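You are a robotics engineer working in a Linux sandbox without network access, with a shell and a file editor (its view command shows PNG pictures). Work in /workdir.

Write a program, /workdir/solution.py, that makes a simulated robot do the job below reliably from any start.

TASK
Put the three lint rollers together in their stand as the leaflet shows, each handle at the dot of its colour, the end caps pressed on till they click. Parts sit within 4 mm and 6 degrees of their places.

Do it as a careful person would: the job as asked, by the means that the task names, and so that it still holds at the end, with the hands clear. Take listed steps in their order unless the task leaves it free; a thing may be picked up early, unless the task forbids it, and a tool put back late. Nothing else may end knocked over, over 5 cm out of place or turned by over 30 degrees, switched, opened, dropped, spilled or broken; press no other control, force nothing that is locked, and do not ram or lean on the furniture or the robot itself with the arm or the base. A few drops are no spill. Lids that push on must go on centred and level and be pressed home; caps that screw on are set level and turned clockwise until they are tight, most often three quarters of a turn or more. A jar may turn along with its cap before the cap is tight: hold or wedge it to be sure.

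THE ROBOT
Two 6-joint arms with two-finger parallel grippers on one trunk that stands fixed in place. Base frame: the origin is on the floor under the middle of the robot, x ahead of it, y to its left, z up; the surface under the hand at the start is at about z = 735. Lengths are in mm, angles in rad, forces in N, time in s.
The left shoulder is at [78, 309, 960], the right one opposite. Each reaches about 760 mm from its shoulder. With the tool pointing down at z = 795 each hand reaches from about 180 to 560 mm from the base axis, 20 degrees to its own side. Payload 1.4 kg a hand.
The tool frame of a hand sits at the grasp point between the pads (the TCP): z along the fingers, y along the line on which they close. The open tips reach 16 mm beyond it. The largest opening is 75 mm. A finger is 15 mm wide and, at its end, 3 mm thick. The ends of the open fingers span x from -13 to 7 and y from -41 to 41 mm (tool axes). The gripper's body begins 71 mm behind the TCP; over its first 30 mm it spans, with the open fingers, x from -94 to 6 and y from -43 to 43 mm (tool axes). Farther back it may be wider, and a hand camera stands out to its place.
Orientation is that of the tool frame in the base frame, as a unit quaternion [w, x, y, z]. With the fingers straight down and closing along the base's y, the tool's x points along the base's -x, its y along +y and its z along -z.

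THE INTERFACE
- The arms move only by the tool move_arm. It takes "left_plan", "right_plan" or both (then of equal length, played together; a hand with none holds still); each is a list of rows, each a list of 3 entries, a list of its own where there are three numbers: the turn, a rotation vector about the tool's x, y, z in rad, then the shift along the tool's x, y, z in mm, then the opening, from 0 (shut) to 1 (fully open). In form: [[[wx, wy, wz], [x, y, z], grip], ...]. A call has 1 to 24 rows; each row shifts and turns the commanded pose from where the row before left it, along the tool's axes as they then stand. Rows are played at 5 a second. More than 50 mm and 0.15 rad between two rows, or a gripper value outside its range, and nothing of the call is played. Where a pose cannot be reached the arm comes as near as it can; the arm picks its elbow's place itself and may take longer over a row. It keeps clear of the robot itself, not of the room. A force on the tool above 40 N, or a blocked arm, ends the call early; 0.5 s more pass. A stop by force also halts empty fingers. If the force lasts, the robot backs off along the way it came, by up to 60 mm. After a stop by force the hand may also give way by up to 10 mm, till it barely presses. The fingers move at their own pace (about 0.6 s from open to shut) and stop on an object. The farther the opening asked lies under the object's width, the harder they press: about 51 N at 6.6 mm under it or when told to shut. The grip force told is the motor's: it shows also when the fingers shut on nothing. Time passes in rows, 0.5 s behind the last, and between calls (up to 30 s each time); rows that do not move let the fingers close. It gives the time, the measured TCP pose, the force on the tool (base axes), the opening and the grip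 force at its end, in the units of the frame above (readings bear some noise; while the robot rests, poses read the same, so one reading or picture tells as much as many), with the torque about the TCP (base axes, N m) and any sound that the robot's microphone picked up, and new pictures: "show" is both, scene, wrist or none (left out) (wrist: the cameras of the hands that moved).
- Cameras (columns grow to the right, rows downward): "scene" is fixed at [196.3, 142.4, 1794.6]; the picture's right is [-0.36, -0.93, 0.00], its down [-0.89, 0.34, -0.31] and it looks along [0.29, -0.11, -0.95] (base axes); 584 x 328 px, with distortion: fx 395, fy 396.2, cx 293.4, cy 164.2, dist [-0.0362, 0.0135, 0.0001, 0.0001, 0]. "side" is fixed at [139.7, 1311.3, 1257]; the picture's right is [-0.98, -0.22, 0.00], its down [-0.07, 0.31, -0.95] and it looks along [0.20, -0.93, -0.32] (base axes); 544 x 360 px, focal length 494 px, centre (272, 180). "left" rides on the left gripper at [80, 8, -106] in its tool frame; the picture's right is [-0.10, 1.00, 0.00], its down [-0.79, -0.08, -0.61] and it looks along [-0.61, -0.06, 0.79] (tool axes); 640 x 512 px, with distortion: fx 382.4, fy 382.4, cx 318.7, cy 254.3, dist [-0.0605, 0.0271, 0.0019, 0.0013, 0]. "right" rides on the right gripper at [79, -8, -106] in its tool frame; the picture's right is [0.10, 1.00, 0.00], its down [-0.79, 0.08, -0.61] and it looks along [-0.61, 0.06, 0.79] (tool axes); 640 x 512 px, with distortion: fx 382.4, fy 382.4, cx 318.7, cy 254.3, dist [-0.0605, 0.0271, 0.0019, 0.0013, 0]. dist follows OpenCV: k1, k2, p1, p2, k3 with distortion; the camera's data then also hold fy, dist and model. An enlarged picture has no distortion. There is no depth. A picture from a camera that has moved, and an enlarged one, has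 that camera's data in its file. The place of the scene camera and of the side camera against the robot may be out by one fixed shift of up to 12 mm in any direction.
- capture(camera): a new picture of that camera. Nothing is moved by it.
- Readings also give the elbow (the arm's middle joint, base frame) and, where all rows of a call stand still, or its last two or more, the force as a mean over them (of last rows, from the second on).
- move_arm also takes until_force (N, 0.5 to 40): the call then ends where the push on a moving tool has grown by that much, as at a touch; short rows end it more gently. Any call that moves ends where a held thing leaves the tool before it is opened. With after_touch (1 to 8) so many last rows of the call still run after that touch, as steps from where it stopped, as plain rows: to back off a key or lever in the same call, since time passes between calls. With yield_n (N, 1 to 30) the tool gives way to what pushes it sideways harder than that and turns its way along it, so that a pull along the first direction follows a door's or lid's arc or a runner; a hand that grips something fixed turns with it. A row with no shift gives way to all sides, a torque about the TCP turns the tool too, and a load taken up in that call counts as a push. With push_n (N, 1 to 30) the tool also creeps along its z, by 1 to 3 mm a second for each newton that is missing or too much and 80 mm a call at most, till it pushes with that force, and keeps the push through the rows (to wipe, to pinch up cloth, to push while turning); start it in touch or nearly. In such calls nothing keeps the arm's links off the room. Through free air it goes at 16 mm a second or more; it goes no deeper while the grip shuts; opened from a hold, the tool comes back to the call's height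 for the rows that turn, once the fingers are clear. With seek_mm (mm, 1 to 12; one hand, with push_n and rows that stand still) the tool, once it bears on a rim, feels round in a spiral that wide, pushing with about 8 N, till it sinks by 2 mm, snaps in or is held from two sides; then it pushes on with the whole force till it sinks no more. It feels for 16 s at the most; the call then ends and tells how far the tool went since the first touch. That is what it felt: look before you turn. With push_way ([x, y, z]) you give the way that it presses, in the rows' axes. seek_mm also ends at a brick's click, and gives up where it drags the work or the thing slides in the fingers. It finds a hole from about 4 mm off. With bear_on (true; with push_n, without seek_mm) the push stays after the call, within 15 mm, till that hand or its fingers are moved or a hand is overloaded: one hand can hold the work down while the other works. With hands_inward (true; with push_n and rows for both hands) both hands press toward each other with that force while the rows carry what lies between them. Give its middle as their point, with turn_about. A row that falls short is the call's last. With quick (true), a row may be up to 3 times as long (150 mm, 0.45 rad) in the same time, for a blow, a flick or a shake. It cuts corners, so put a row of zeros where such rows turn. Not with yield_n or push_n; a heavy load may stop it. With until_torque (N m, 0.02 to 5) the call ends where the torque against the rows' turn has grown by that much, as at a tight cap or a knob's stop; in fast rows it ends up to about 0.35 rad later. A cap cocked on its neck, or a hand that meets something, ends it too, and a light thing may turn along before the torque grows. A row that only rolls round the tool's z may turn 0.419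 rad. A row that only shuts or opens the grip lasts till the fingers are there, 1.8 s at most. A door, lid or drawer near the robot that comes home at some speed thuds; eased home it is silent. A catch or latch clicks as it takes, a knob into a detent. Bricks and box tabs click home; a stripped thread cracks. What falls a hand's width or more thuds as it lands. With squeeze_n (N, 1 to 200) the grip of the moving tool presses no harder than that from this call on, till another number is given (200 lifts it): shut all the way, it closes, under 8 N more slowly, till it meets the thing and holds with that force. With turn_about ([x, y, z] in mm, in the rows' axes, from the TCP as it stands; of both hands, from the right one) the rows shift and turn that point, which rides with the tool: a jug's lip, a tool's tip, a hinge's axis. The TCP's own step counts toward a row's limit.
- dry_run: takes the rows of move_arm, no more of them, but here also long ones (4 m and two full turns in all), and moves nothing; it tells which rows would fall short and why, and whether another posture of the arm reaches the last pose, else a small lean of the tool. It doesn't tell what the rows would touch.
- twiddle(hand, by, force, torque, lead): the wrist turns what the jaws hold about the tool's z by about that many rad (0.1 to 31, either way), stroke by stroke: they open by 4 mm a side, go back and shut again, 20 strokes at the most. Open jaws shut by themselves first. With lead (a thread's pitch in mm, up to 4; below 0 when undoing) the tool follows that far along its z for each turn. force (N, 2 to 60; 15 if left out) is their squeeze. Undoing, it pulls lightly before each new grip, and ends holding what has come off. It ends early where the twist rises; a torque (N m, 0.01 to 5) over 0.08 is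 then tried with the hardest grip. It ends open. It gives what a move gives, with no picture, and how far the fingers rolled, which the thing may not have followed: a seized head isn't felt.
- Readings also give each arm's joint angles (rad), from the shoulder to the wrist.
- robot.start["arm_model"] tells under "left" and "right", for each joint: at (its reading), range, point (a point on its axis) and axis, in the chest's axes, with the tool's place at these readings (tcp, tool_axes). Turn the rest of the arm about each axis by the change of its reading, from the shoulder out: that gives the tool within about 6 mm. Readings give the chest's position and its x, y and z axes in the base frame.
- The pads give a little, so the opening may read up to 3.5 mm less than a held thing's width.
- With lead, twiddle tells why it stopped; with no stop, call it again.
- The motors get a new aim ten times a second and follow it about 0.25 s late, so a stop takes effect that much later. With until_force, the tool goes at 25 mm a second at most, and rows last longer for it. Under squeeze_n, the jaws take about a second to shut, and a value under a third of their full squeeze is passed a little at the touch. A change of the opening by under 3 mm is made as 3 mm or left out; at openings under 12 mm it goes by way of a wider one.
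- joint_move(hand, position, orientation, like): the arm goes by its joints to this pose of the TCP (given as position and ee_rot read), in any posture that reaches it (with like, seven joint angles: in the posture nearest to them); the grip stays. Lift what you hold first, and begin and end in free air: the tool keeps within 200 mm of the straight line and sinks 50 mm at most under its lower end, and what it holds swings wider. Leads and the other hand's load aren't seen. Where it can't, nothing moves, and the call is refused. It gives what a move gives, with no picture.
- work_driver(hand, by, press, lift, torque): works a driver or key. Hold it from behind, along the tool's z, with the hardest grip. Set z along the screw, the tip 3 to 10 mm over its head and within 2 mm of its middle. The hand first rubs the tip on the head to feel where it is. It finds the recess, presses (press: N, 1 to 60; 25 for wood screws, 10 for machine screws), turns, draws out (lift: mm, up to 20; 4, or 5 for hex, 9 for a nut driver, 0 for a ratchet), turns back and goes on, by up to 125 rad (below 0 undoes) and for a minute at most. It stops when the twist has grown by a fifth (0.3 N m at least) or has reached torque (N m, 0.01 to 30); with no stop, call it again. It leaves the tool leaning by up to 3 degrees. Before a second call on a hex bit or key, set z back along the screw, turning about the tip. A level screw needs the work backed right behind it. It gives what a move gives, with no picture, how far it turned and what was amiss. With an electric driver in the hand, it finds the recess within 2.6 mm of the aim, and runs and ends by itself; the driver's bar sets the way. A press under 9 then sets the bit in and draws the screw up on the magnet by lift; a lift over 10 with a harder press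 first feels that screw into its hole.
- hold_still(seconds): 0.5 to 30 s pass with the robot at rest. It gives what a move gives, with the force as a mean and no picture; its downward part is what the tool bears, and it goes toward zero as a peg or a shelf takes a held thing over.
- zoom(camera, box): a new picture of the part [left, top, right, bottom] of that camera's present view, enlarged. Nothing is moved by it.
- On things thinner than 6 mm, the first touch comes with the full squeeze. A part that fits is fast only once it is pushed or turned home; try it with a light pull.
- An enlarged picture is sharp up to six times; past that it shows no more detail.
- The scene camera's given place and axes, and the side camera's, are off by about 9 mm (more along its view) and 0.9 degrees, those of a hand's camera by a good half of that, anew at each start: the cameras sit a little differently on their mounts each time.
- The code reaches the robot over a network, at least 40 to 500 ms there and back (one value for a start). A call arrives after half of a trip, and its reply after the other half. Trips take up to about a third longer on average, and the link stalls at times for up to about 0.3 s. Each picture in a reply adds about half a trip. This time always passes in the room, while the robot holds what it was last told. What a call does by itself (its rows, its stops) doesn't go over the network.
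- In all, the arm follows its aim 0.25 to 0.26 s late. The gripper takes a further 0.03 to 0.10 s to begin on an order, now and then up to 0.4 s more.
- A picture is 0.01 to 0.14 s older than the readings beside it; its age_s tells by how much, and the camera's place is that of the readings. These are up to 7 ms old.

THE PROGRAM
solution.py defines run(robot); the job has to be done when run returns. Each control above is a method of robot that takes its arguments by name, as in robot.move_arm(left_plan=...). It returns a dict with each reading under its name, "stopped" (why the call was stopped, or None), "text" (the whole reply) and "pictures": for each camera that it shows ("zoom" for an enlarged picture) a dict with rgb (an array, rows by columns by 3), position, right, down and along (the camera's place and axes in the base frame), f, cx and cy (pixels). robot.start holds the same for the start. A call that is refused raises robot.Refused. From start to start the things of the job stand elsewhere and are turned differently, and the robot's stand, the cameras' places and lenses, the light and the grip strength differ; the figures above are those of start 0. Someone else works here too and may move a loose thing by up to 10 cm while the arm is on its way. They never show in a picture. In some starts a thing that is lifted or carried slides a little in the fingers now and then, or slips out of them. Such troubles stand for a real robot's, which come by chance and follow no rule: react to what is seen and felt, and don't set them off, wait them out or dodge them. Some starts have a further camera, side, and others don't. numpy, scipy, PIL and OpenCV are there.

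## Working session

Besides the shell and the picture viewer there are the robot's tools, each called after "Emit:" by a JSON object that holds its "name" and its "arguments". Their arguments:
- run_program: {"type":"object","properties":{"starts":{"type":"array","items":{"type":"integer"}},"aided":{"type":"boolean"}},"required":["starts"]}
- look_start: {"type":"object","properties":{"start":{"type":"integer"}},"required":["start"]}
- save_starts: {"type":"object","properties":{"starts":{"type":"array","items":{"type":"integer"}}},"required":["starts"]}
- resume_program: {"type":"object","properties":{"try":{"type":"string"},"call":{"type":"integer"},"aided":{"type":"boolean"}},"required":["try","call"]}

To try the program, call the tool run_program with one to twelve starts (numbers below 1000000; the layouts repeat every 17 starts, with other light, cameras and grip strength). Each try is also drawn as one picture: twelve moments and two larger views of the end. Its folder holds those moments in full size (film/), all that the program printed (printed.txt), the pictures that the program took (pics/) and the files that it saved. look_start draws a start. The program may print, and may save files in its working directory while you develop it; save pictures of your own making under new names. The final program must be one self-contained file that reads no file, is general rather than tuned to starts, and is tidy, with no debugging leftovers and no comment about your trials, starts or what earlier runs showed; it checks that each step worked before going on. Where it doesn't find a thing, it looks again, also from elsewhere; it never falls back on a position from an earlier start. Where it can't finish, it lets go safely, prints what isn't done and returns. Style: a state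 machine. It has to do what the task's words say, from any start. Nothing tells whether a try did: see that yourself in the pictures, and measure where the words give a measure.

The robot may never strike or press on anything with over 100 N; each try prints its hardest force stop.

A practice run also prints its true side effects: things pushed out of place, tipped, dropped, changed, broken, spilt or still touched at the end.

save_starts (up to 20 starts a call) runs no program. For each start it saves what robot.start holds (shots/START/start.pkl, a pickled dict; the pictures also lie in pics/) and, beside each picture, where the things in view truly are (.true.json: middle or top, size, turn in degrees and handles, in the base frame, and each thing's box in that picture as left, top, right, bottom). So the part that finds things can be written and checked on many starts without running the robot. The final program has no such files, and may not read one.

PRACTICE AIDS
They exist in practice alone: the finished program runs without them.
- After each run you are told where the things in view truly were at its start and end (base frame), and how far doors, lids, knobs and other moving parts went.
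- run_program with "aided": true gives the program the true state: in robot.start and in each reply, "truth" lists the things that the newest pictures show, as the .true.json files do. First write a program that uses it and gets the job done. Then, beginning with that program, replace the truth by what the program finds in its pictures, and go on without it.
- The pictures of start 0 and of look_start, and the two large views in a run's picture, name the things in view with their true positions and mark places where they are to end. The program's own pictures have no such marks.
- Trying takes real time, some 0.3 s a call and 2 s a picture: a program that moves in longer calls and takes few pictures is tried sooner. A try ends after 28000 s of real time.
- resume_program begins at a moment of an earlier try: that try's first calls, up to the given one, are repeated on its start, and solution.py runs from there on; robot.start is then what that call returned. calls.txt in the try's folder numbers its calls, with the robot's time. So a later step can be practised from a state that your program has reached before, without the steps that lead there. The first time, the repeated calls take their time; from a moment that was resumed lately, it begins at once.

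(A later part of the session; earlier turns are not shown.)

```bash
cd /workdir; ls; wc -l src/* dev/*.py; cat src/a_head.py src/b_shapes.py
```

```text
dev
pics
runs
shots
solution.py
src
start0
tmp
    93 src/a_head.py
   188 src/b_shapes.py
   179 src/c_vision.py
   216 src/d_model.py
   289 src/e_rig.py
   360 src/f_job.py
    44 dev/base0.py
     6 dev/build.py
   163 dev/calfit.py
    30 dev/dims.py
     8 dev/fake.py
   206 dev/ffit.py
    28 dev/k0.py
   178 dev/kfit.py
    45 dev/kin0.py
     2 dev/lib.py
   103 dev/log.py
    14 dev/lst.py
    16 dev/m1.py
    15 dev/mont.py
     7 dev/show.py
    25 dev/tools.py
    64 dev/vis0.py
    15 dev/x1.py
    38 dev/x2.py
    34 dev/x3.py
    19 dev/x4.py
  2385 total
"""Puts three lint rollers together in their stand: handles, spools, refills, end caps.

Every part is found and followed by fitting its known shape to the edges in the pictures.
One Kalman filter holds the places of the parts and the errors of the arms and cameras.
Lengths are in mm; poses are 4 x 4 matrices; a twist is (shift, rotation vector).
"""
import collections
import functools
import itertools

import cv2
import numpy as np
from scipy.linalg import block_diag, eigvalsh
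from scipy.spatial import ConvexHull
from scipy.spatial.transform import Rotation

TABLE = 735.0
AREA = ((160, 830), (-340, 660))
OPEN = 75.0
STEPS = ("handle", "spool", "refill", "cap")
UP = np.array([0.0, 0.0, 1.0])
DOWN = np.diag([-1.0, 1.0, -1.0])
DEG = np.pi / 180
RNG = np.random.default_rng(0)


# ---------------------------------------------------------------- geometry

def rot(vector):
    return cv2.Rodrigues(np.asarray(vector, float))[0]


def rotvec(matrix):
    return Rotation.from_matrix(matrix).as_rotvec()


def pose(R=np.eye(3), p=(0, 0, 0)):
    T = np.eye(4)
    T[:3, :3], T[:3, 3] = R, p
    return T


def shift(x=0.0, y=0.0, z=0.0):
    return pose(p=(x, y, z))


def twist(d):
    return pose(rot(d[3:]), d[:3])


def untwist(T):
    return np.r_[T[:3, 3], rotvec(T[:3, :3])]


def inv(T):
    return pose(T[:3, :3].T, -T[:3, :3].T @ T[:3, 3])


def apply(T, X):
    return np.asarray(X, float) @ T[:3, :3].T + T[:3, 3]


def adjoint(T):
    R = T[:3, :3]
    return np.block([[R, np.cross(T[:3, 3], R.T).T], [np.zeros((3, 3)), R]])


def unit(v):
    return v / (np.linalg.norm(v, axis=-1, keepdims=True) + 1e-12)


def angle_between(a, b):
    return np.arccos(np.clip(unit(a) @ unit(b), -1, 1))


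def turn_onto(a, b):
    """The shortest rotation that takes direction a to direction b."""
    return rot(unit(np.cross(a, b)) * angle_between(a, b))


def heading(v):
    return np.arctan2(v[1], v[0])


def tool_axes(yaw, pitch):
    """Jaws closing level; the fingers lean from straight down by pitch toward the heading yaw."""
    return rot(yaw * UP) @ rot([0, -pitch, 0]) @ DOWN


def spread(mm, degrees):
    """Covariance of a twist from its standard deviations."""
    return np.diag(np.r_[np.broadcast_to(mm, 3), np.broadcast_to(degrees, 3) * DEG] ** 2)


# ---------------------------------------------------------------- shapes

class Solid:
    """A convex piece."""

    def __init__(self, points):
        hull = ConvexHull(points)
        self.points = np.asarray(points, float)[hull.vertices]
        self.planes = hull.equations[np.unique(hull.equations.round(4), axis=0, return_index=True)[1]]
        self.centre = self.points.mean(0)
        self.radius = np.linalg.norm(self.points - self.centre, axis=1).max()

    def gap(self, X):
        """How near the nearest of these points is, up to 50 mm."""
        X = X[((X - self.centre) ** 2).sum(1) < (self.radius + 50) ** 2]
        return (X @ self.planes[:, :3].T + self.planes[:, 3]).max(1).min(initial=50)

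    def hides(self, X, eye, margin):
        """Which points the piece, grown by margin, hides from the eye."""
        hidden = np.zeros(len(X), bool)
        near = np.linalg.norm(np.cross(unit(X - eye), self.centre - eye), axis=1) < self.radius + abs(margin)
        if near.any():
            a = X[near] @ self.planes[:, :3].T + self.planes[:, 3] - margin
            b = self.planes[:, :3] @ eye + self.planes[:, 3] - margin
            t = a / (a - b + 1e-12)
            enter = np.where(a > 0, t, 0).max(1)
            leave = np.where(b > 0, t, 1).min(1)
            hidden[near] = (enter < leave) & ~((a > 0) & (b > 0)).any(1)
        return hidden

    def outline(self, eye, step):
        """Points and directions along the silhouette."""
        rays = (self.points - eye) @ turn_onto(UP, self.centre - eye + 1e-3)
        flat = (1000 * rays[:, :2] / np.maximum(rays[:, 2:], 1)).astype(np.float32)
        corners = self.points[cv2.convexHull(flat, returnPoints=False)[:, 0]]
        return polyline(np.vstack([corners, corners[:1]]), step)


class Shape:
    """Convex pieces, and further edges (rims, marks) that lie on them."""

    def __init__(self, solids, marks=(), step=2.5):
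        self.solids = [Solid(points) for points in solids]
        self.marks, self.step = list(marks), step
        self.points = np.vstack([solid.points for solid in self.solids])
        self.centre = (self.points.min(0) + self.points.max(0)) / 2

    def cloud(self):
        """Points spread over the surface."""
        gap = max(5.0, self.step)
        clouds = []
        for solid in self.solids:
            spans = zip(solid.points.min(0), solid.points.max(0))
            grid = box(*(np.linspace(low, high, 2 + int((high - low) / gap)) for low, high in spans))
            depth = grid @ solid.planes[:, :3].T + solid.planes[:, 3]
            near = np.abs(depth.max(1)) < gap / 2
            clouds.append((grid - solid.planes[depth.argmax(1), :3] * depth.max(1)[:, None])[near])
        return np.vstack(clouds)

    def edges(self, eye):
        lines = [solid.outline(eye, self.step) for solid in self.solids] + self.marks
        X, D = (np.vstack(column) for column in zip(*lines))
        seen = ~self.hides(X, eye, -0.15)
        return X[seen], D[seen]

    def hides(self, X, eye, margin):
        return np.any([solid.hides(X, eye, margin) for solid in self.solids], 0)

    def gap(self, X):
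        return min(solid.gap(X) for solid in self.solids)


def polyline(corners, step):
    corners = np.asarray(corners, float)
    legs = np.diff(corners, axis=0)
    run = np.r_[0, np.cumsum(np.linalg.norm(legs, axis=1))]
    count = max(2, int(run[-1] / step))
    at = (np.arange(count) + 0.5) * run[-1] / count
    leg = np.searchsorted(run, at) - 1
    return corners[leg] + unit(legs[leg]) * (at - run[leg])[:, None], unit(legs[leg])


def circle(radius, z, count=40, x=0.0, y=0.0):
    a = np.arange(count) * 2 * np.pi / count
    return np.column_stack([x + radius * np.cos(a), y + radius * np.sin(a), np.full(count, float(z))])


def rim(radius, z, count=24, x=0.0, y=0.0):
    """A level ring, run the same way round as an outline; a hole's has a negative radius and runs the other way."""
    return circle(abs(radius), z, count, x, y), np.cross(circle(np.sign(radius), 0, count), UP)


def lathe(*profile):
    return np.vstack([circle(radius, z) for radius, z in profile])


def box(x, y, z):
    return np.array(list(itertools.product(x, y, z)), float)


def rounded_box(half_x, half_y, low, high, radius):
    ball = np.vstack([circle(radius * np.cos(a), radius * np.sin(a), 16) for a in np.linspace(-1, 1, 9) * np.pi / 2])
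    core = box((radius - half_x, half_x - radius), (radius - half_y, half_y - radius), (low + radius, high - radius))
    return (core[:, None] + ball).reshape(-1, 3)


def rectangle(x, y, z, half_x, half_y, gap, step):
    """The four sides of a level rectangle, less a gap at each corner; a hole's has a negative half_x."""
    corners = np.array([(1, 1, 0), (1, -1, 0), (-1, -1, 0), (-1, 1, 0), (1, 1, 0)]) * (half_x, half_y, 0) + (x, y, z)
    return [polyline([a + gap * unit(b - a), b - gap * unit(b - a)], step) for a, b in zip(corners, corners[1:])]


# Each part's frame lies in the middle of its underside as it stands in the finished roller.
STAND_TOP, SOCKET_XS, SOCKET_Y, DOT_Y = 46.0, (-72.0, 0.0, 72.0), 8.0, -24.7
HANDLE_LENGTH, COLLAR_TOP = 170.0, 82.0
SPOOL_HEIGHT, FLANGE_TOP, REFILL_HEIGHT, CAP_HEIGHT = 79.0, 3.0, 75.0, 13.0


def stand_shape():
    marks = rectangle(0, 0, STAND_TOP, 110, 42.1, 1, 8)
    for x in SOCKET_XS:
        marks += rectangle(x, SOCKET_Y, STAND_TOP, -13.7, 9.7, 3, 3) + [rim(7.8, STAND_TOP, 20, x, DOT_Y)]
    return Shape([box((-110, 110), (-42.1, 42.1), (0, STAND_TOP))], marks, 12)


def handle_shape(hx=12.8, hy=9, r=5, c0=75.5, c1=81.8, cr=2.9, rod=4, ch=.8, cy=9):
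    return Shape([rounded_box(hx, hy, 0, c0 + r, r), rounded_box(18, cy, c0, c1, cr),
                  lathe((rod, c1 - 1), (rod, HANDLE_LENGTH - ch), (rod - ch, HANDLE_LENGTH))])


def spool_shape(fl=2.6, r=11.5, ch=1.2, b=4.5, R=18.9):
    return Shape([lathe((R, 0), (R, fl)), lathe((r, fl - 1), (r, SPOOL_HEIGHT - ch), (r - ch, SPOOL_HEIGHT))],
                 [rim(-b, SPOOL_HEIGHT, 16)])


def refill_shape(R=19, b=12.3, ch=.3):
    return Shape([lathe((R - ch, 0), (R, ch), (R, REFILL_HEIGHT - ch), (R - ch, REFILL_HEIGHT))],
                 [rim(R - ch, REFILL_HEIGHT, 32), rim(-b, REFILL_HEIGHT)])


def cap_shape(R=17.85, h=13, ch=.3):
    return Shape([lathe((R - ch, 0), (R, ch), (R, h - ch), (R - ch, h))], [rim(R - ch, h, 32)])


def leaflet_shape():
    return Shape([np.vstack([box((-96.5, 96.5), (-210, 210), [0]), box([96.5], (-210, 210), [265])])], step=12)


SHAPES = {"stand": stand_shape(), "leaflet": leaflet_shape(), "handle": handle_shape(), "spool": spool_shape(),
          "refill": refill_shape(), "cap": cap_shape()}
ROUND = ("spool", "refill", "cap")

# How each kind may rest on the table, and the turns (degrees) at which it is searched for.
LYING = np.array([[0.0, 0, 1], [1, 0, 0], [0, 1, 0]])
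RESTS = {"stand": [(np.eye(4), np.arange(0, 360, 6))], "leaflet": [(np.eye(4), (-6, -3, 0, 3, 6))],
         "handle": [(pose(LYING, (-85, 0, 9)), np.arange(0, 360, 7.5))],
         "spool": [(np.eye(4), [0])], "refill": [(np.eye(4), [0])], "cap": [(np.eye(4), [0])]}
SEARCH_DOUBT = {"stand": (3, 3), "leaflet": (8, 2), "handle": (3, 3), "spool": (3, 0), "refill": (3, 0), "cap": (3, 0)}
SWATCHES = {"stand": box(SOCKET_XS, [DOT_Y], [STAND_TOP]), "handle": box([0], [0], (25, 40, 55))}


@functools.lru_cache(None)
def hand_shape(opening, whole=True):
    """Both fingers with their slides, and for the whole hand the rack, wrist and camera, in the tool frame."""
    solids = []
    for s in (-1, 1):
        def section(z, far, thick):
            return box((far, 6), s * (opening / 2 + np.array([0, thick])), [z])
        solids += [np.vstack([section(16, -5, 3), section(-10, -28.5, 7.8)]),
                   np.vstack([section(-10, -28.5, 7.8), section(-33, -50, 19)]),
                   np.vstack([section(-33, -50, 19), section(-46, -94, 27), section(-54, -94, 27)])]
    if whole:
        solids += [box((-94, 6), (-43, 43), (-101, -54)), box((-94, 6), (-50, 50), (-210, -101)),
                   box((6, 98), (-24, 24), (-126, -88))]
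    return Shape(solids)


def finger_edges(opening):
    """The edges of the open fingers that the hand's own camera sees against the background."""
    lines = []
    for s in (-1, 1):
        for corners, step in (([(-30.3, 0.8, -12), (-7.8, -0.1, 13)], 2.4), ([(5.7, 0.3, 16), (5.7, 1.1, 16)], 0.2),
                              ([(6, 3.3, 14), (6, 5.8, 0), (6, 7.1, -8), (6, 9.6, -16), (6, 13.1, -24)], 2.0)):
            X, D = polyline((np.array(corners) + (0, opening / 2, 0)) * (1, s, 1), step)
            lines.append((X, s * D))
    return tuple(np.vstack(column) for column in zip(*lines))
```

```bash
cd /workdir; cat src/c_vision.py src/d_model.py
```

```text
# ---------------------------------------------------------------- pictures

class View:
    """A picture with its lens. Points are given in the camera's frame."""

    def __init__(self, picture):
        self.rgb = picture["rgb"]
        self.size = np.array(self.rgb.shape[1::-1])
        self.f = np.array([picture["f"], picture.get("fy", picture["f"])], float)
        self.centre = np.array([picture["cx"], picture["cy"]], float)
        self.dist = np.array(picture.get("dist", np.zeros(5)), float)
        self.smooth = cv2.GaussianBlur(self.rgb.astype(np.float32), (0, 0), 0.8)
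        self.known = {}

    def pixels(self, X):
        x, y = np.moveaxis(np.clip(X[..., :2] / np.maximum(X[..., 2:], 1), -1.5, 1.5), -1, 0)
        k1, k2, p1, p2, k3 = self.dist
        r = x * x + y * y
        bent = [x * k + 2 * p1 * x * y + p2 * (r + 2 * x * x), y * k + p1 * (r + 2 * y * y) + 2 * p2 * x * y]
        return np.stack(bent, -1) * self.f + self.centre

    def shows(self, u, margin=4):
        return ((u > margin) & (u < self.size - 1 - margin)).all(-1)

    def colours(self, u):
        return sample(self.smooth, u)

    def project(self, T, X, D):
        """Pixels and normals of edge points at pose T, and how the pixels move with a twist of T."""
        u = self.pixels(apply(T, X))
        along = unit(self.pixels(apply(T, X + 0.1 * D)) - u)
        steps = np.diag([1e-2] * 3 + [1e-4] * 3)
        J = np.stack([(self.pixels(apply(T @ twist(d), X)) - u) / d.sum() for d in steps], -1)
        return u, along[:, ::-1] * (1, -1), J

    def find_edges(self, u, normal, reach):
        """Offsets along the normals to the likeliest edges within reach, and weights for their contrast."""
        half = int(2 * reach + 2)
        d = np.arange(-half, half + 1.0)
        line = u[:, None] + normal[:, None] * np.r_[-half - 1, d, half + 1][:, None]
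        across = 1.5 * normal[:, None, ::-1] * (1, -1)
        colour = sum(self.colours(line + k * across) for k in (-1, 0, 1)) / 3
        change, mean = (colour[:, 2:] - colour[:, :-2]) / 2, colour.mean(1, keepdims=True) + 1
        change -= 0.6 * unit(mean) * (change * unit(mean)).sum(-1, keepdims=True)    # shadows count for less
        slope = np.linalg.norm(change, axis=-1) * 28 / np.sqrt(mean.sum(-1) + 50)
        peak = np.zeros(slope.shape, bool)
        peak[:, 1:-1] = (slope[:, 1:-1] >= slope[:, :-2]) & (slope[:, 1:-1] > slope[:, 2:])
        merit = peak * np.minimum(slope, 10 + 0.2 * slope) * np.exp(-0.5 * (d / reach) ** 2)
        k = np.clip(merit.argmax(1), 1, 2 * half - 1)
        a, b, c = (slope[np.arange(len(k)), k + i] for i in (-1, 0, 1))
        offset = d[k] + np.clip(0.5 * (a - c) / np.minimum(a - 2 * b + c, -1e-6), -0.5, 0.5)
        return offset, np.clip((b - 1.5) / 3, 0, 1) * (merit.max(1) > 0)

    def remember(self, key, function, *arguments):
            self.known[key] = function(self, *arguments)

    def field(self, blur):
        return self.remember(blur, edge_field, blur)


def sample(image, u):
    grid = u.reshape(len(u), -1, 2).astype(np.float32)
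    values = cv2.remap(image, grid, None, cv2.INTER_LINEAR, borderMode=cv2.BORDER_REPLICATE)
    return values.reshape(u.shape[:-1] + image.shape[2:])


def edge_field(view, blur):
    """The direction of the edges as (cos, sin) of twice its angle, with a length that saturates at one."""
    total = view.smooth.sum(-1, keepdims=True)
    image = np.dstack([400 * view.smooth / (total + 30), 0.3 * total])
    gx, gy = cv2.Sobel(image, -1, 1, 0) / 8, cv2.Sobel(image, -1, 0, 1) / 8
    field = np.dstack([(gx * gx - gy * gy).sum(-1), 2 * (gx * gy).sum(-1)])
    strength = (gx * gx + gy * gy).sum(-1, keepdims=True)
    return cv2.GaussianBlur(field / (strength + 36), (0, 0), blur)


def double_angle(normal):
    return np.column_stack([normal[:, 0] ** 2 - normal[:, 1] ** 2, 2 * normal[:, 0] * normal[:, 1]])


class Fit:
    """A pose in the camera's frame as the edges give it, starting from a guess with a covariance.

    share: how many of the expected edge points were found; support: the same for those that fix the
    least certain direction; surprise: the squared distance from the guess, in standard deviations.
    """

    def __init__(self, view, edges, guess, cov):
        self.view, self.edges, self.guess, self.cov = view, edges, guess, cov + spread(0.1, 0.15)
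        self.T, self.count, self.share, self.support, self.surprise = guess, 0, 0.0, 0.0, 0.0
        X, D = edges(guess)
        self.expected = len(X)
        if len(X) < 12:
            return
        u, normal, J = view.project(guess, X, D)
        doubt = np.sqrt(np.einsum("nij,jk,nik->n", J, cov, J).mean())
        starts = self.search(u, normal, J, doubt) if doubt > 2.5 else [np.zeros(6)]
        results = [self.refine(guess @ twist(start), 4.0 if doubt > 1.5 else 2.5) for start in starts]
        self.T, self.count, self.share, self.support, self.surprise, self.info, self.slope = max(
            results, key=lambda result: result[2] + 0.3 * result[3] - 0.004 * result[4])

    @property
    def good(self):
        return bool(self.share > 0.6 and self.support > 0.2 and self.count >= 20 and self.surprise < 30)

    def search(self, u, normal, J, doubt):
        """A few distinct twists at which the edges of the picture run like those of the shape."""
        keep = RNG.permutation(len(u))[:100]
        u, J, wanted = u[keep], J[keep], double_angle(normal[keep])
        root = np.linalg.cholesky(self.cov)
        moves = (J @ root).reshape(-1, 6).T

        def merit(z, blur):
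            found = sample(self.view.field(blur), u + (z @ moves).reshape(len(z), -1, 2))
            return (found * wanted).sum(-1).mean(1) * blur - 0.004 * (z * z).sum(1)

        z = 1.4 * RNG.standard_normal((int(np.clip(30 * doubt ** 2, 500, 24000)), 6))
        z = z[np.argsort(-merit(z, 3))[:40]]
        for size, blur in ((4, 3), (2.5, 3), (2, 1.5), (1, 1.5)):
            tries = z[:, None] + RNG.standard_normal((len(z), 30, 6)) * min(size / doubt, 0.7)
            merits = merit(tries.reshape(-1, 6), blur).reshape(len(z), -1)
            z = tries[np.arange(len(z)), merits.argmax(1)][np.argsort(-merits.max(1))]
        chosen = []
        for candidate in z:
            if len(chosen) < 3 and all(((candidate - other) @ moves).std() > 3 for other in chosen):
                chosen.append(candidate)
        return [root @ candidate for candidate in chosen]

    def refine(self, T, reach):
        """Draws the shape onto the nearest edges. A seventh unknown is how much fatter it looks than it is."""
        prior = block_diag(np.linalg.inv(self.cov), 1 / 0.35 ** 2)
        for reach in (reach, reach, 2.0, 1.5, 1.3, 1.3):
            X, D = self.edges(T)
            if len(X) < 12:
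                return T, 0, 0.0, 0.0, 0.0, None, None
            u, normal, J = self.view.project(T, X, D)
            offset, contrast = self.view.find_edges(u, normal, reach)
            A = np.column_stack([np.einsum("ni,nij->nj", normal, J), np.ones(len(X))])
            moved, step = np.r_[untwist(inv(self.guess) @ T), 0], np.zeros(7)
            worth = min(0.5, 30 / len(X)) / 0.35 ** 2    # neighbouring points share their errors
            for _ in range(5):
                weight = worth * contrast / (1 + ((offset - A @ step) / (0.6 * reach)) ** 2) ** 2
                info = A.T @ (A * weight[:, None])
                step = np.linalg.solve(info + prior, A.T @ (weight * offset) - prior @ moved)
            T = T @ twist(step[:6])
        rest = offset - A @ step
        found = (np.abs(rest) < 1.0) & (contrast > 0.3)
        support = eigvalsh(worth * A[found].T @ A[found] + prior, worth * A.T @ A + prior)[0]
        moved = untwist(inv(self.guess) @ T)
        info = info[:6, :6] - np.outer(info[6, :6], info[6, :6]) / (info + prior)[6, 6]
        return T, found.sum(), found.mean(), support, moved @ prior[:6, :6] @ moved, info, A[:, :6].T @ (weight * rest)


def sweep(view, eye, shape, rest, turns, count=8):
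    """Poses on the table at which the shape's edges run like those in the picture, the likeliest first."""
    (near, far), (right, left) = AREA
    grid = box(np.arange(-60, 60, 3), np.arange(-60, 60, 3), [0])
    field, found = view.field(3), []
    for x, y, turn in itertools.product(np.arange(near + 60, far + 60, 120), np.arange(right + 60, left + 60, 120), turns):
        placed = pose(rot(turn * DEG * UP), (x, y, TABLE)) @ rest
        T = inv(eye) @ placed
        if T[2, 3] < 50 or not view.shows(view.pixels(T[:3, 3]), -90 * view.f[0] / T[2, 3]):
            continue
        X, D = shape.edges(inv(T)[:3, 3])
        keep = np.linspace(0, len(X) - 1, 64).astype(int)
        u, normal, J = view.project(T, X[keep], D[keep])
        moves = (grid @ placed[:3, :3] @ J[..., :3].reshape(-1, 3).T).reshape(len(grid), -1, 2)
        merit = sample(field, u + moves).reshape(len(grid), -1) @ double_angle(normal).ravel()
        peaks = np.flatnonzero(merit == cv2.dilate(merit.reshape(40, 40), np.ones((9, 9))).ravel())
        found += [(merit[k], shift(*grid[k]) @ placed) for k in peaks[np.argsort(-merit[peaks])[:4]]]
    chosen = []
    for _, T in sorted(found, key=lambda entry: -entry[0]):
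        if len(chosen) < count and all(np.linalg.norm(T[:3, 3] - other[:3, 3]) > 15 for other in chosen):
            chosen.append(T)
    return chosen


# ---------------------------------------------------------------- the model of the scene

class Frame:
    """A pose against a parent frame. Its error is a twist in the filter's state."""

    def __init__(self, T, parent=None):
        self.T, self.parent, self.J, self.at = T, parent, np.eye(6), None

    @property
    def pose(self):
        return self.parent.pose @ self.T if self.parent else self.T

    def correct(self, d):
        self.T = self.T @ twist(d)


class Filter:
    """An iterated Kalman filter over a tree of frames."""

    def __init__(self):
        self.frames, self.P = [], np.zeros((0, 0))

    def add(self, frame, cov):
        frame.at = slice(len(self.P), len(self.P) + len(cov))
        self.frames.append(frame)
        self.P = block_diag(self.P, cov)
        return frame

    def loosen(self, at, cov):
        self.P[at, at] += cov

    def forget(self, at, cov):
        self.P[at], self.P[:, at] = 0, 0
        self.loosen(at, cov)

    def jacobian(self, frame):
        J, below = np.zeros((6, len(self.P))), np.eye(4)
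        while frame:
            J[:, frame.at] = adjoint(inv(below)) @ frame.J
            below, frame = frame.T @ below, frame.parent
        return J

    def between(self, a, b):
        """The pose of b in a, and how it changes with the state."""
        T = inv(a.pose) @ b.pose
        return T, self.jacobian(b) - adjoint(inv(T)) @ self.jacobian(a)

    def doubt(self, a, b):
        H = self.between(a, b)[1]
        return H @ self.P @ H.T

    def attach(self, frame, parent):
        frame.T, H = self.between(parent, frame)
        frame.parent = parent
        self.P[frame.at] = H @ self.P
        self.P[:, frame.at] = self.P @ H.T

    def observe(self, a, b, T, info, slope=np.zeros(6)):
        """Takes in that b lies at T in a, with this information matrix."""
        done = np.zeros(len(self.P))
        for _ in range(3):
            guess, H = self.between(a, b)
            PH = self.P @ H.T
            gain = PH @ np.linalg.inv(np.eye(6) + info @ H @ PH)
            step = gain @ (slope - info @ (untwist(inv(T) @ guess) - H @ done)) - done
            for frame in self.frames:
                frame.correct(step[frame.at])
            done += step
        self.P -= gain @ info @ PH.T
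        self.P = (self.P + self.P.T) / 2


class Arm(Frame):
    """The tool's frame. The joints: base yaw, shoulder, elbow, wrist pitch, wrist yaw, roll."""

    LOW = np.array([-2.58, -1.535, 0.4, -1.535, 0.035, -2.059])
    HIGH = np.array([3.02, 2.059, 3.054, 1.535, 3.106, 2.059])
    REST = np.array([0, 0, 90, 90, 90, 0]) * DEG
    AXES = np.eye(3)[[2, 1, 1, 1, 0, 2]]
    LINKS = np.array([(20, 0, 0), (0, 0, 264), (245, 0, 60), (0, 0, -74), (0, 0, 0), (-44, 0, -166.3)])
    LEADS = np.outer((1, -1), (0.27, 0.55, 0.5, 0.2, 0.35, 0.35)) * DEG
    # Errors of each joint: jitter, offset, gain, backlash and sag; then of each link's length.
    ERRORS = np.r_[np.array([[0.04] * 6, [2, 2, 2, 3.5, 3, 3.5], [0.6] * 6, [0.12] * 6, [0.5] * 6]).ravel() * DEG,
                   [1.0] * 6]

    def __init__(self, name, side):
        self.mount = shift(60, 300 * side, 960)
        super().__init__(np.eye(4), Frame(self.mount))
        self.name, self.side, self.signs = name, side, np.array([-side, 1, 1, 1, side, side], float)
        self.errors, self.play, self.q = np.zeros(36), np.zeros(6), None
        self.way = np.ones(6)
        self.leads = self.LEADS.copy()
        self.aim = self.camera = self.held = None
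        self.in_step = self.calibrated = False
        self.grip, self.opening = 1.0, OPEN

    def chain(self, q, stretch=np.zeros(6)):
        """The frames of the six joints and the tool, against the arm's base."""
        frames, T = [], np.eye(4)
        for axis, angle, link, extra in zip(self.AXES, (q - self.REST) * self.signs, self.LINKS, stretch):
            frames.append(T @ pose(rot(axis * angle)))
            T = frames[-1] @ shift(*(link + extra * unit(link)))
        return np.array(frames), T @ pose(DOWN)

    def nominal(self, q):
        return self.mount @ self.chain(q)[1]

    def inverse(self, T):
        """The joint angles that read as the pose T, or None."""
        wrist = apply(inv(self.mount) @ T, (-44, 0, -166.3))
        yaw = heading(wrist)
        R = rot(-yaw * UP) @ T[:3, :3]
        lean = np.arctan2(-R[0, 2], -R[2, 2])
        x, z = np.hypot(*wrist[:2]) + 74 * np.sin(lean) - 20, wrist[2] + 74 * np.cos(lean)
        fore = np.hypot(245, 60)
        cosine = (x * x + z * z - 264 ** 2 - fore ** 2) / (2 * 264 * fore)
        if abs(cosine) >= 1:
            return None
        bend = np.arccos(cosine)
        shoulder = np.arctan2(x, z) - np.arctan2(fore * np.sin(bend), 264 + fore * cosine)
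        elbow = bend + np.arctan2(60, 245) - np.pi / 2
        R = rot([0, -lean, 0]) @ R @ DOWN
        angles = (yaw, shoulder, elbow, lean - shoulder - elbow,
                  np.arctan2(-R[1, 2], R[2, 2]), np.arctan2(-R[0, 1], R[0, 0]))
        return self.REST + self.signs * angles

    def actual(self, q):
        """Where the tool truly is against the base at these readings, and how that changes with the errors."""
        frames, T = self.chain(q)
        axes = np.einsum("nij,nj->ni", frames[:, :3, :3], self.AXES) * self.signs[:, None]
        sag = np.cross(axes, T[:3, 3] - frames[:, :3, 3])[:, 2] / 400
        causes = np.hstack([np.diag(cause) for cause in (np.ones(6), np.ones(6), q - self.REST, self.play, sag)])
        frames, T = self.chain(q + causes @ self.errors[:30], self.errors[30:])
        axes = np.einsum("nij,nj->ni", frames[:, :3, :3], self.AXES) * self.signs[:, None]
        turns = np.hstack([np.cross(frames[:, :3, 3], axes), axes]).T
        stretches = np.hstack([np.einsum("nij,nj->ni", frames[:, :3, :3], unit(self.LINKS)), np.zeros((6, 3))]).T
        return T, adjoint(inv(T)) @ np.hstack([turns @ causes, stretches])

    def at_joints(self, q):
        return self.parent.T @ self.actual(q)[0]

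    @property
    def lead(self):
        """How far the command has to run ahead of each joint, the way it last went."""
        return np.where(self.way > 0, *self.leads)

    def solve(self, T, rounds=3):
        """The readings at which the tool truly has the pose T, or None."""
        q = self.inverse(T)
        for _ in range(rounds):
            if q is not None:
                q = self.inverse(self.nominal(q) @ inv(self.at_joints(q)) @ T)
        return q

    def reach(self, T):
        q = self.solve(T)
        if self.margin(q) < 0.02:
            raise Trouble(f"a pose is out of the {self.name} arm's reach")
        return q

    def learn(self, goal):
        """Corrects the leads by what the joints fell short of their goal."""
        self.leads[(self.way < 0).astype(int), np.arange(6)] += 0.5 * np.clip(goal - self.q, -0.8 * DEG, 0.8 * DEG)
        self.leads = np.clip(self.leads, self.LEADS - 0.8 * DEG, self.LEADS + 0.8 * DEG)

    def steps(self, start, goal, step):
        """Poses on the way between two joint angles, at most step mm apart."""
        for count in itertools.count(1 + int(np.abs(goal - start).max() / 0.14)):
            poses = [self.nominal(q) for q in np.linspace(start, goal, count + 1)]
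            rows = np.array([untwist(inv(a) @ b) for a, b in zip(poses, poses[1:])])
            if (np.linalg.norm(rows.reshape(-1, 2, 3), axis=2) < (step, min(step * 0.006, 0.14))).all():
                return poses[1:]

    def margin(self, q):
        return -1.0 if q is None else min((q - self.LOW).min(), (self.HIGH - q).min())

    def correct(self, d):
        self.errors += d
        self.T, self.J = self.actual(self.q)


class Part(Frame):
    """A thing on the table, in a hand, or in its place on the stand."""

    def __init__(self, kind, parent):
        super().__init__(np.eye(4), parent)
        self.kind, self.shape = kind, SHAPES[kind]
        self.lost, self.colours, self.failures = True, None, 0

    @property
    def middle(self):
        return apply(self.pose, self.shape.centre)

    @property
    def upright(self):
        return self.pose[2, 2] > 0.9

    def about(self, frame, mm, degrees):
        """The covariance of the part's twist for shifts and turns along the axes of this pose."""
        A = adjoint(inv(self.pose) @ frame)
        return A @ spread(mm, degrees) @ A.T

    def on_table(self, mm, degrees):
        return self.about(pose(p=self.middle), (mm, mm, 0.2), (0.2, 0.2, degrees))

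    def slack(self):
        """How it may have moved unseen."""
        if isinstance(self.parent, Arm):
            return self.about(self.parent.pose, (5, 1, 5), (2, 6, 2))
        if not isinstance(self.parent, Part):
            return self.on_table(5, 4)
        if self.kind == "handle":
            return self.about(self.pose @ shift(z=20), (0.5, 0.5, 2), (2, 2, 2))
        return spread((0.5, 0.5, 5), 1)
```

```bash
cd /workdir; cat src/e_rig.py
```

```text
# ---------------------------------------------------------------- moving and looking

class Trouble(Exception):
    """A step did not work."""


def camera_pose(picture):
    U, _, V = np.linalg.svd(np.column_stack([picture["right"], picture["down"], picture["along"]]))
    return pose(U @ V, picture["position"])


class Rig:
    """The robot, with all that is known about it and about the things on the table."""

    def __init__(self, robot):
        self.robot, self.filter = robot, Filter()
        self.clutter, self.clicks = np.zeros((0, 3)), 0
        self.world = self.filter.add(Frame(np.eye(4)), np.zeros((6, 6)))
        self.scene = self.filter.add(Frame(camera_pose(robot.start["pictures"]["scene"])), spread((9, 9, 15), 1))
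        self.arms = [Arm("left", 1), Arm("right", -1)]
        for arm in self.arms:
            self.filter.add(arm.parent, spread(8, 0.6))
            self.filter.add(arm, np.diag(Arm.ERRORS ** 2))
        self.parts = [self.filter.add(Part(kind, self.world), np.zeros((6, 6)))
                      for kind in ("stand", "leaflet") + tuple(np.repeat(STEPS, 3))]
        self.read(robot.start)
        for arm in self.arms:
            arm.aim = arm.nominal(arm.q)
            mount = inv(arm.aim) @ camera_pose(robot.start["pictures"][arm.name])
            arm.camera = self.filter.add(Frame(mount, arm), spread((4, 4, 8), 0.7))

    def read(self, reply):
        for arm in self.arms:
            q = np.delete(reply[arm.name + "_joint angles"], 2)
            place = arm.nominal(q)[:3, 3]
            J = np.array([arm.nominal(q + d)[:3, 3] - place for d in 3e-4 * np.eye(6)]).T
            q += 3e-4 * J.T @ np.linalg.solve(J @ J.T + 0.1 ** 2 * np.eye(3), reply[arm.name + "_position"] - place)
            if arm.q is not None and np.abs(q - arm.q).max() > 1.5e-3:
                moved = np.abs(q - arm.q)
                arm.play = np.clip(arm.play + (q - arm.q) / 3e-3, -1, 1)
                self.filter.forget(slice(arm.at.start, arm.at.start + 6), np.diag(Arm.ERRORS[:6] ** 2))
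                self.filter.loosen(slice(arm.at.start + 6, arm.at.start + 12), np.diag(moved) * (0.1 * DEG) ** 2)
            arm.q, arm.opening = q, reply[arm.name + "_opening"]
            arm.force = np.array(reply[arm.name + "_wrist_force"])
            arm.correct(0)
        self.clicks += "click" in str(reply.get("sound", ""))
        return reply

    # ---- moving

    def play(self, arm, poses, **options):
        """Commands these poses, one a row. Tells why that was stopped, if it was."""
        for first in range(0, len(poses), 24):
            rows = []
            for T in poses[first:first + 24]:
                step, arm.aim = untwist(inv(arm.aim) @ T), T
                rows.append([step[3:].tolist(), step[:3].tolist(), arm.grip])
            stopped = self.read(self.robot.move_arm(**{arm.name + "_plan": rows}, **options))["stopped"]
            if stopped:
                arm.aim, arm.in_step = arm.nominal(arm.q), False
                return stopped
        return None

    def follow(self, arm, path, step=45.0, rest=0, **options):
        """Takes the joints through these angles, leading them against their friction, in rows of at most step mm."""
        poses, command, start = [], arm.inverse(arm.aim), arm.q
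        for goal in path:
            arm.way = np.where(np.abs(goal - start) > 0.1 * DEG, np.sign(goal - start), arm.way)
            if np.abs(start + arm.lead - command).max() > 0.3 * DEG and step < 45:
                poses += arm.steps(command, start + arm.lead, 45)
                command = start + arm.lead
            poses += arm.steps(command, goal + arm.lead, step)
            start, command = goal, goal + arm.lead
        return self.play(arm, poses + poses[-1:] * rest, **options)

    def settle(self, arm, T, back, point, within, tries=4):
        """Brings a point of the tool to within these bounds (base axes) of its place at T, in run-ups from back."""
        goal = arm.reach(T)
        run = goal - arm.reach(shift(*back) @ T)
        run = np.where(run < 0, -1, 1) * np.maximum(np.abs(run), 0.7 * DEG)
        for _ in range(tries):
            self.follow(arm, [goal - run], step=20)
            self.follow(arm, [goal], step=2.0)
            arm.learn(goal)
            if np.linalg.norm((apply(arm.pose, point) - apply(T, point)) / within) < 1:
                return True
        return False

    def jump(self, arm, q):
        """Goes to these joint angles by an absolute command, which also tells the commanded pose anew."""
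        T = arm.nominal(q)
        x, y, z, w = Rotation.from_matrix(T[:3, :3]).as_quat()
        self.read(self.robot.joint_move(hand=arm.name, position=T[:3, 3].tolist(), orientation=[w, x, y, z],
                                        like=np.insert(q, 2, 0).tolist()))
        arm.aim, arm.in_step = T, True

    def set_opening(self, arm, opening, rows=3, **options):
        arm.grip = float(np.clip(opening / OPEN, 0, 1))
        return self.play(arm, [arm.aim] * rows, **options)

    def obstacles(self, *without):
        return np.vstack([np.zeros((0, 3))] + [apply(part.pose, part.shape.cloud) for part in self.parts
                                               if not (part.lost or part in without or part.parent in self.arms)])

    @staticmethod
    def clearance(cloud, T, shape):
        """The gap between a shape at the pose T and the table or these points."""
        return min(shape.gap(apply(inv(T), cloud)), apply(T, shape.points)[:, 2].min() - TABLE)

    def room(self, arm, cloud, T, opening):
        load = self.clearance(cloud, T @ arm.held.T, arm.held.shape) if arm.held else 50
        return min(self.clearance(cloud, T, hand_shape(round(opening))), load)

    def route(self, arm, goal):
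        """Joint angles that lead to the goal with the hand and its load clear of everything."""
        cloud = np.vstack([self.obstacles(), self.clutter])

        def gap(q):
            T = arm.at_joints(q)
            return self.room(arm, cloud, T, max(arm.opening, arm.grip * OPEN)), T[:3, 3]

        def free(a, b):
            at, length = 0.0, np.abs(b - a) @ (600, 600, 450, 250, 200, 140)
            while at < length:
                room, place = gap(a + (b - a) * at / length)
                if room < min([25] + [end - 2 + 0.15 * np.linalg.norm(place - spot) for end, spot in ends]):
                    return False
                at += max(room, 12)
            return True

        def aside(q, size):
            T = arm.nominal(q)
            inward = unit((arm.mount - T)[:3, 3] * (1, 1, 0))
            move = size * RNG.uniform((0.2, -0.2, -0.4), (1, 1, 0.4)) @ [UP, inward, np.cross(UP, inward)]
            q = arm.inverse(pose(rot(np.cross(UP, inward) * RNG.uniform(0, size / 400)) @ T[:3, :3], T[:3, 3] + move))
            return q if arm.margin(q) > 0.05 else None

        ends = [gap(arm.q), gap(goal)]
        for size in np.r_[0, np.linspace(40, 260, 150)]:
            path = [arm.q] + [q for q in (aside(arm.q, size), aside(goal, size)) if size and q is not None] + [goal]
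            if all(free(a, b) for a, b in zip(path, path[1:])):
                return path[1:]
        raise Trouble(f"no free way for the {arm.name} arm")

    def travel(self, arm, goal):
        if not arm.in_step:
            self.jump(arm, arm.q + arm.lead)
        stopped = self.follow(arm, self.route(arm, goal), rest=1)
        if stopped:
            raise Trouble(f"the {arm.name} arm was stopped on its way: {stopped}")

    def slide(self, arm, T, step=10.0, **options):
        """Moves the tool to T on a straight line."""
        start = arm.pose
        move = untwist(inv(start) @ T)
        count = 1 + int(np.linalg.norm(move * (1, 1, 1, 150, 150, 150)) / 30)
        return self.follow(arm, [arm.reach(start @ twist(move * k / count)) for k in range(1, count + 1)], step, **options)

    # ---- looking

    def visible(self, view, camera, part):
        """The edges of the part that the camera can see, as a function of its pose in the camera's frame."""
        others = [(other.shape, inv(other.pose) @ part.pose) for other in self.parts if not (other is part or other.lost)]

        def edges(T):
            eye = inv(T)[:3, 3]
            X, D = part.shape.edges(eye)
            seen = view.shows(view.pixels(apply(T, X))) & (apply(T, X)[:, 2] > 30)
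            fingers = [(hand_shape(round(camera.parent.opening), False), camera.T @ T)] if camera.parent else []
            for shape, into in others + fingers:
                if seen.any():
                    seen[seen] = ~shape.hides(apply(into, X[seen]), apply(into, eye), 1.2)
            return X[seen], D[seen]
        return edges

    def see(self, view, camera, part):
        """Follows a part. True: it is seen; False: it is not where it should be; None: the picture does not tell."""
        edges, guess = self.visible(view, camera, part), inv(camera.pose) @ part.pose
        doubt, slack = self.filter.doubt(camera, part), part.slack()
        fit = Fit(view, edges, guess, doubt)
        if fit.expected < 30:
            return None
        if not (fit.good and fit.share > 0.8 and fit.support > 0.4 and fit.surprise < 15):
            shifted = Fit(view, edges, guess, doubt + slack)
            better = not fit.good or shifted.share > fit.share + 0.08 or shifted.support > fit.support + 0.3
            if shifted.good and shifted.share > 0.7 and (better or fit.surprise > 15):
                fit = shifted
                self.filter.loosen(part.at, slack)
            elif not fit.good:
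                return None if max(fit.share, shifted.share) > 0.6 else False
        self.take_in(camera, part, fit)
        return True

    def take_in(self, camera, part, fit):
        telling = np.r_[np.ones(5), part.kind not in ROUND]
        self.filter.observe(camera, part, fit.T, fit.info * np.outer(telling, telling), fit.slope * telling)

    def see_fingers(self, view, arm):
        """Finds how the camera sits on the hand."""
        fit = Fit(view, lambda T: finger_edges(arm.opening), inv(arm.camera.T), self.filter.doubt(arm.camera, arm))
        if fit.good:
            self.filter.observe(arm.camera, arm, fit.T, fit.info / 2, fit.slope / 2)
        return fit.good

    def capture(self, name):
        return View(self.robot.capture(camera=name)["pictures"][name])

    def look(self, arm, parts, fingers=False):
        """Follows these parts in a picture from the hand, and tells for each what see tells."""
        view = self.capture(arm.name)
        if fingers:
            self.see_fingers(view, arm)
        return {part: self.see(view, arm.camera, part) for part in parts if not part.lost}

    def vantage(self, arm, point, distance, turn=0.0):
        """Takes the hand to where its camera sees this point clear of the fingers."""
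        cloud, options = self.obstacles(), []
        for pitch, farther, aside in itertools.product(range(10, 60, 10), (0, 50, 110, 190), (0, -15, 15)):
            R = tool_axes(heading(point - arm.mount[:3, 3]) + (turn + aside) * DEG, pitch * DEG)
            T = pose(R, point - R @ (arm.camera.T[:3, 3] + (distance + farther) * unit(np.array([-0.33, 0, 1]))))
            options.append((abs(pitch - 20) + 0.5 * farther + abs(aside), T))
        for _, T in sorted(options, key=lambda option: option[0]):
            if arm.margin(arm.solve(T)) > 0.1 and self.room(arm, cloud, T, OPEN) > 30:
                return self.travel(arm, arm.solve(T))
        raise Trouble(f"the {arm.name} hand has no place to look from")

    def park(self, arm):
        yaw = arm.side * 65 * DEG
        goal = arm.inverse(pose(tool_axes(yaw, 15 * DEG), apply(arm.mount, rot(yaw * UP) @ (290, 0, 45))))
        if np.abs(goal - arm.q).max() > 0.05:
            self.travel(arm, goal)

    def find(self, view, camera, part):
        """Searches the table in the picture for a lost part."""
        best = None
        for rest, turns in RESTS[part.kind]:
            for T in view.remember((part.kind, rest.tobytes()), sweep, camera.pose, part.shape, rest, turns):
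                part.T, part.parent = T, self.world
                if any(np.linalg.norm(other.middle - part.middle) < 25 for other in self.parts if not other.lost):
                    continue
                ray = pose(turn_onto(UP, camera.pose[:3, 3] - part.middle), part.middle)
                depth = np.sqrt(self.filter.doubt(self.world, camera)[2, 2]) + 1
                cov = part.on_table(*SEARCH_DOUBT[part.kind]) + part.about(ray, (0, 0, depth), (1, 1, 0))
                fit = Fit(view, self.visible(view, camera, part), inv(camera.pose) @ T, cov)
                if fit.good and fit.share > 0.68 and (best is None or fit.share > best[0].share):
                    best = fit, T
        if best:
            fit, part.T = best
            self.filter.forget(part.at, part.on_table(25, 8))
            self.take_in(camera, part, fit)
            part.lost = False
            part.colours = view.colours(view.pixels(apply(fit.T, SWATCHES.get(part.kind, np.zeros((1, 3))))))

    def note_clutter(self, view):
        """Takes whatever else shows edges on the table to be an obstacle as high as a bottle."""
        strength = np.linalg.norm(view.field(1.5), axis=-1)
        for part in self.parts:
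            if not part.lost:
                u = view.pixels(apply(inv(self.scene.pose) @ part.pose, part.shape.points)).astype(np.int32)
                outline = cv2.convexHull(u)
                cv2.fillConvexPoly(strength, outline, 0)
                cv2.polylines(strength, [outline], True, 0, 16)
        ground = box(np.arange(*AREA[0], 10.0), np.arange(*AREA[1], 10.0), [TABLE])
        strength = cv2.blur((strength > 0.55).astype(np.float32), (15, 15))
        ground = ground[sample(strength, view.pixels(apply(inv(self.scene.pose), ground))) > 0.12]
        rays = self.scene.pose[:3, 3] - ground
        self.clutter = np.vstack([ground + rays * height / rays[:, 2:] for height in (10, 45, 80)])

    def overview(self, points):
        """One sharp picture from above of all around these points, pieced together from enlargements."""
        plain = View(self.robot.start["pictures"]["scene"])
        u = plain.pixels(apply(inv(self.scene.pose), points))
        u = u[plain.shows(u, 0)]
        scale = np.linalg.norm(self.scene.pose[:3, 3] - points.mean(0)) * 1.5 / plain.f[0]
        tile = plain.size / scale
        corner = np.clip(u.min(0) - 10, 0, plain.size - tile)
        cells = np.unique(((u - corner) // (tile - 6)).astype(int), axis=0)
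        f, centre = plain.f[0] * scale, (plain.centre - corner) * scale
        size = tuple(int(n) for n in (cells.max(0) + 1) * (tile - 6) * scale + 30)
        canvas = np.zeros((size[1], size[0], 3), np.uint8)
        for cell in cells:
            low = np.clip(corner + cell * (tile - 6), 0, plain.size - tile - 1e-3)
            piece = self.robot.zoom(camera="scene", box=np.r_[low, low + tile].tolist())["pictures"]["zoom"]
            k = f / piece["f"]
            M = np.array([[k, 0, centre[0] - k * piece["cx"]], [0, k, centre[1] - k * piece["cy"]]])
            cv2.warpAffine(piece["rgb"], M, size, canvas, cv2.INTER_CUBIC, cv2.BORDER_TRANSPARENT)
        return View({"rgb": canvas, "f": f, "cx": centre[0], "cy": centre[1]})
```

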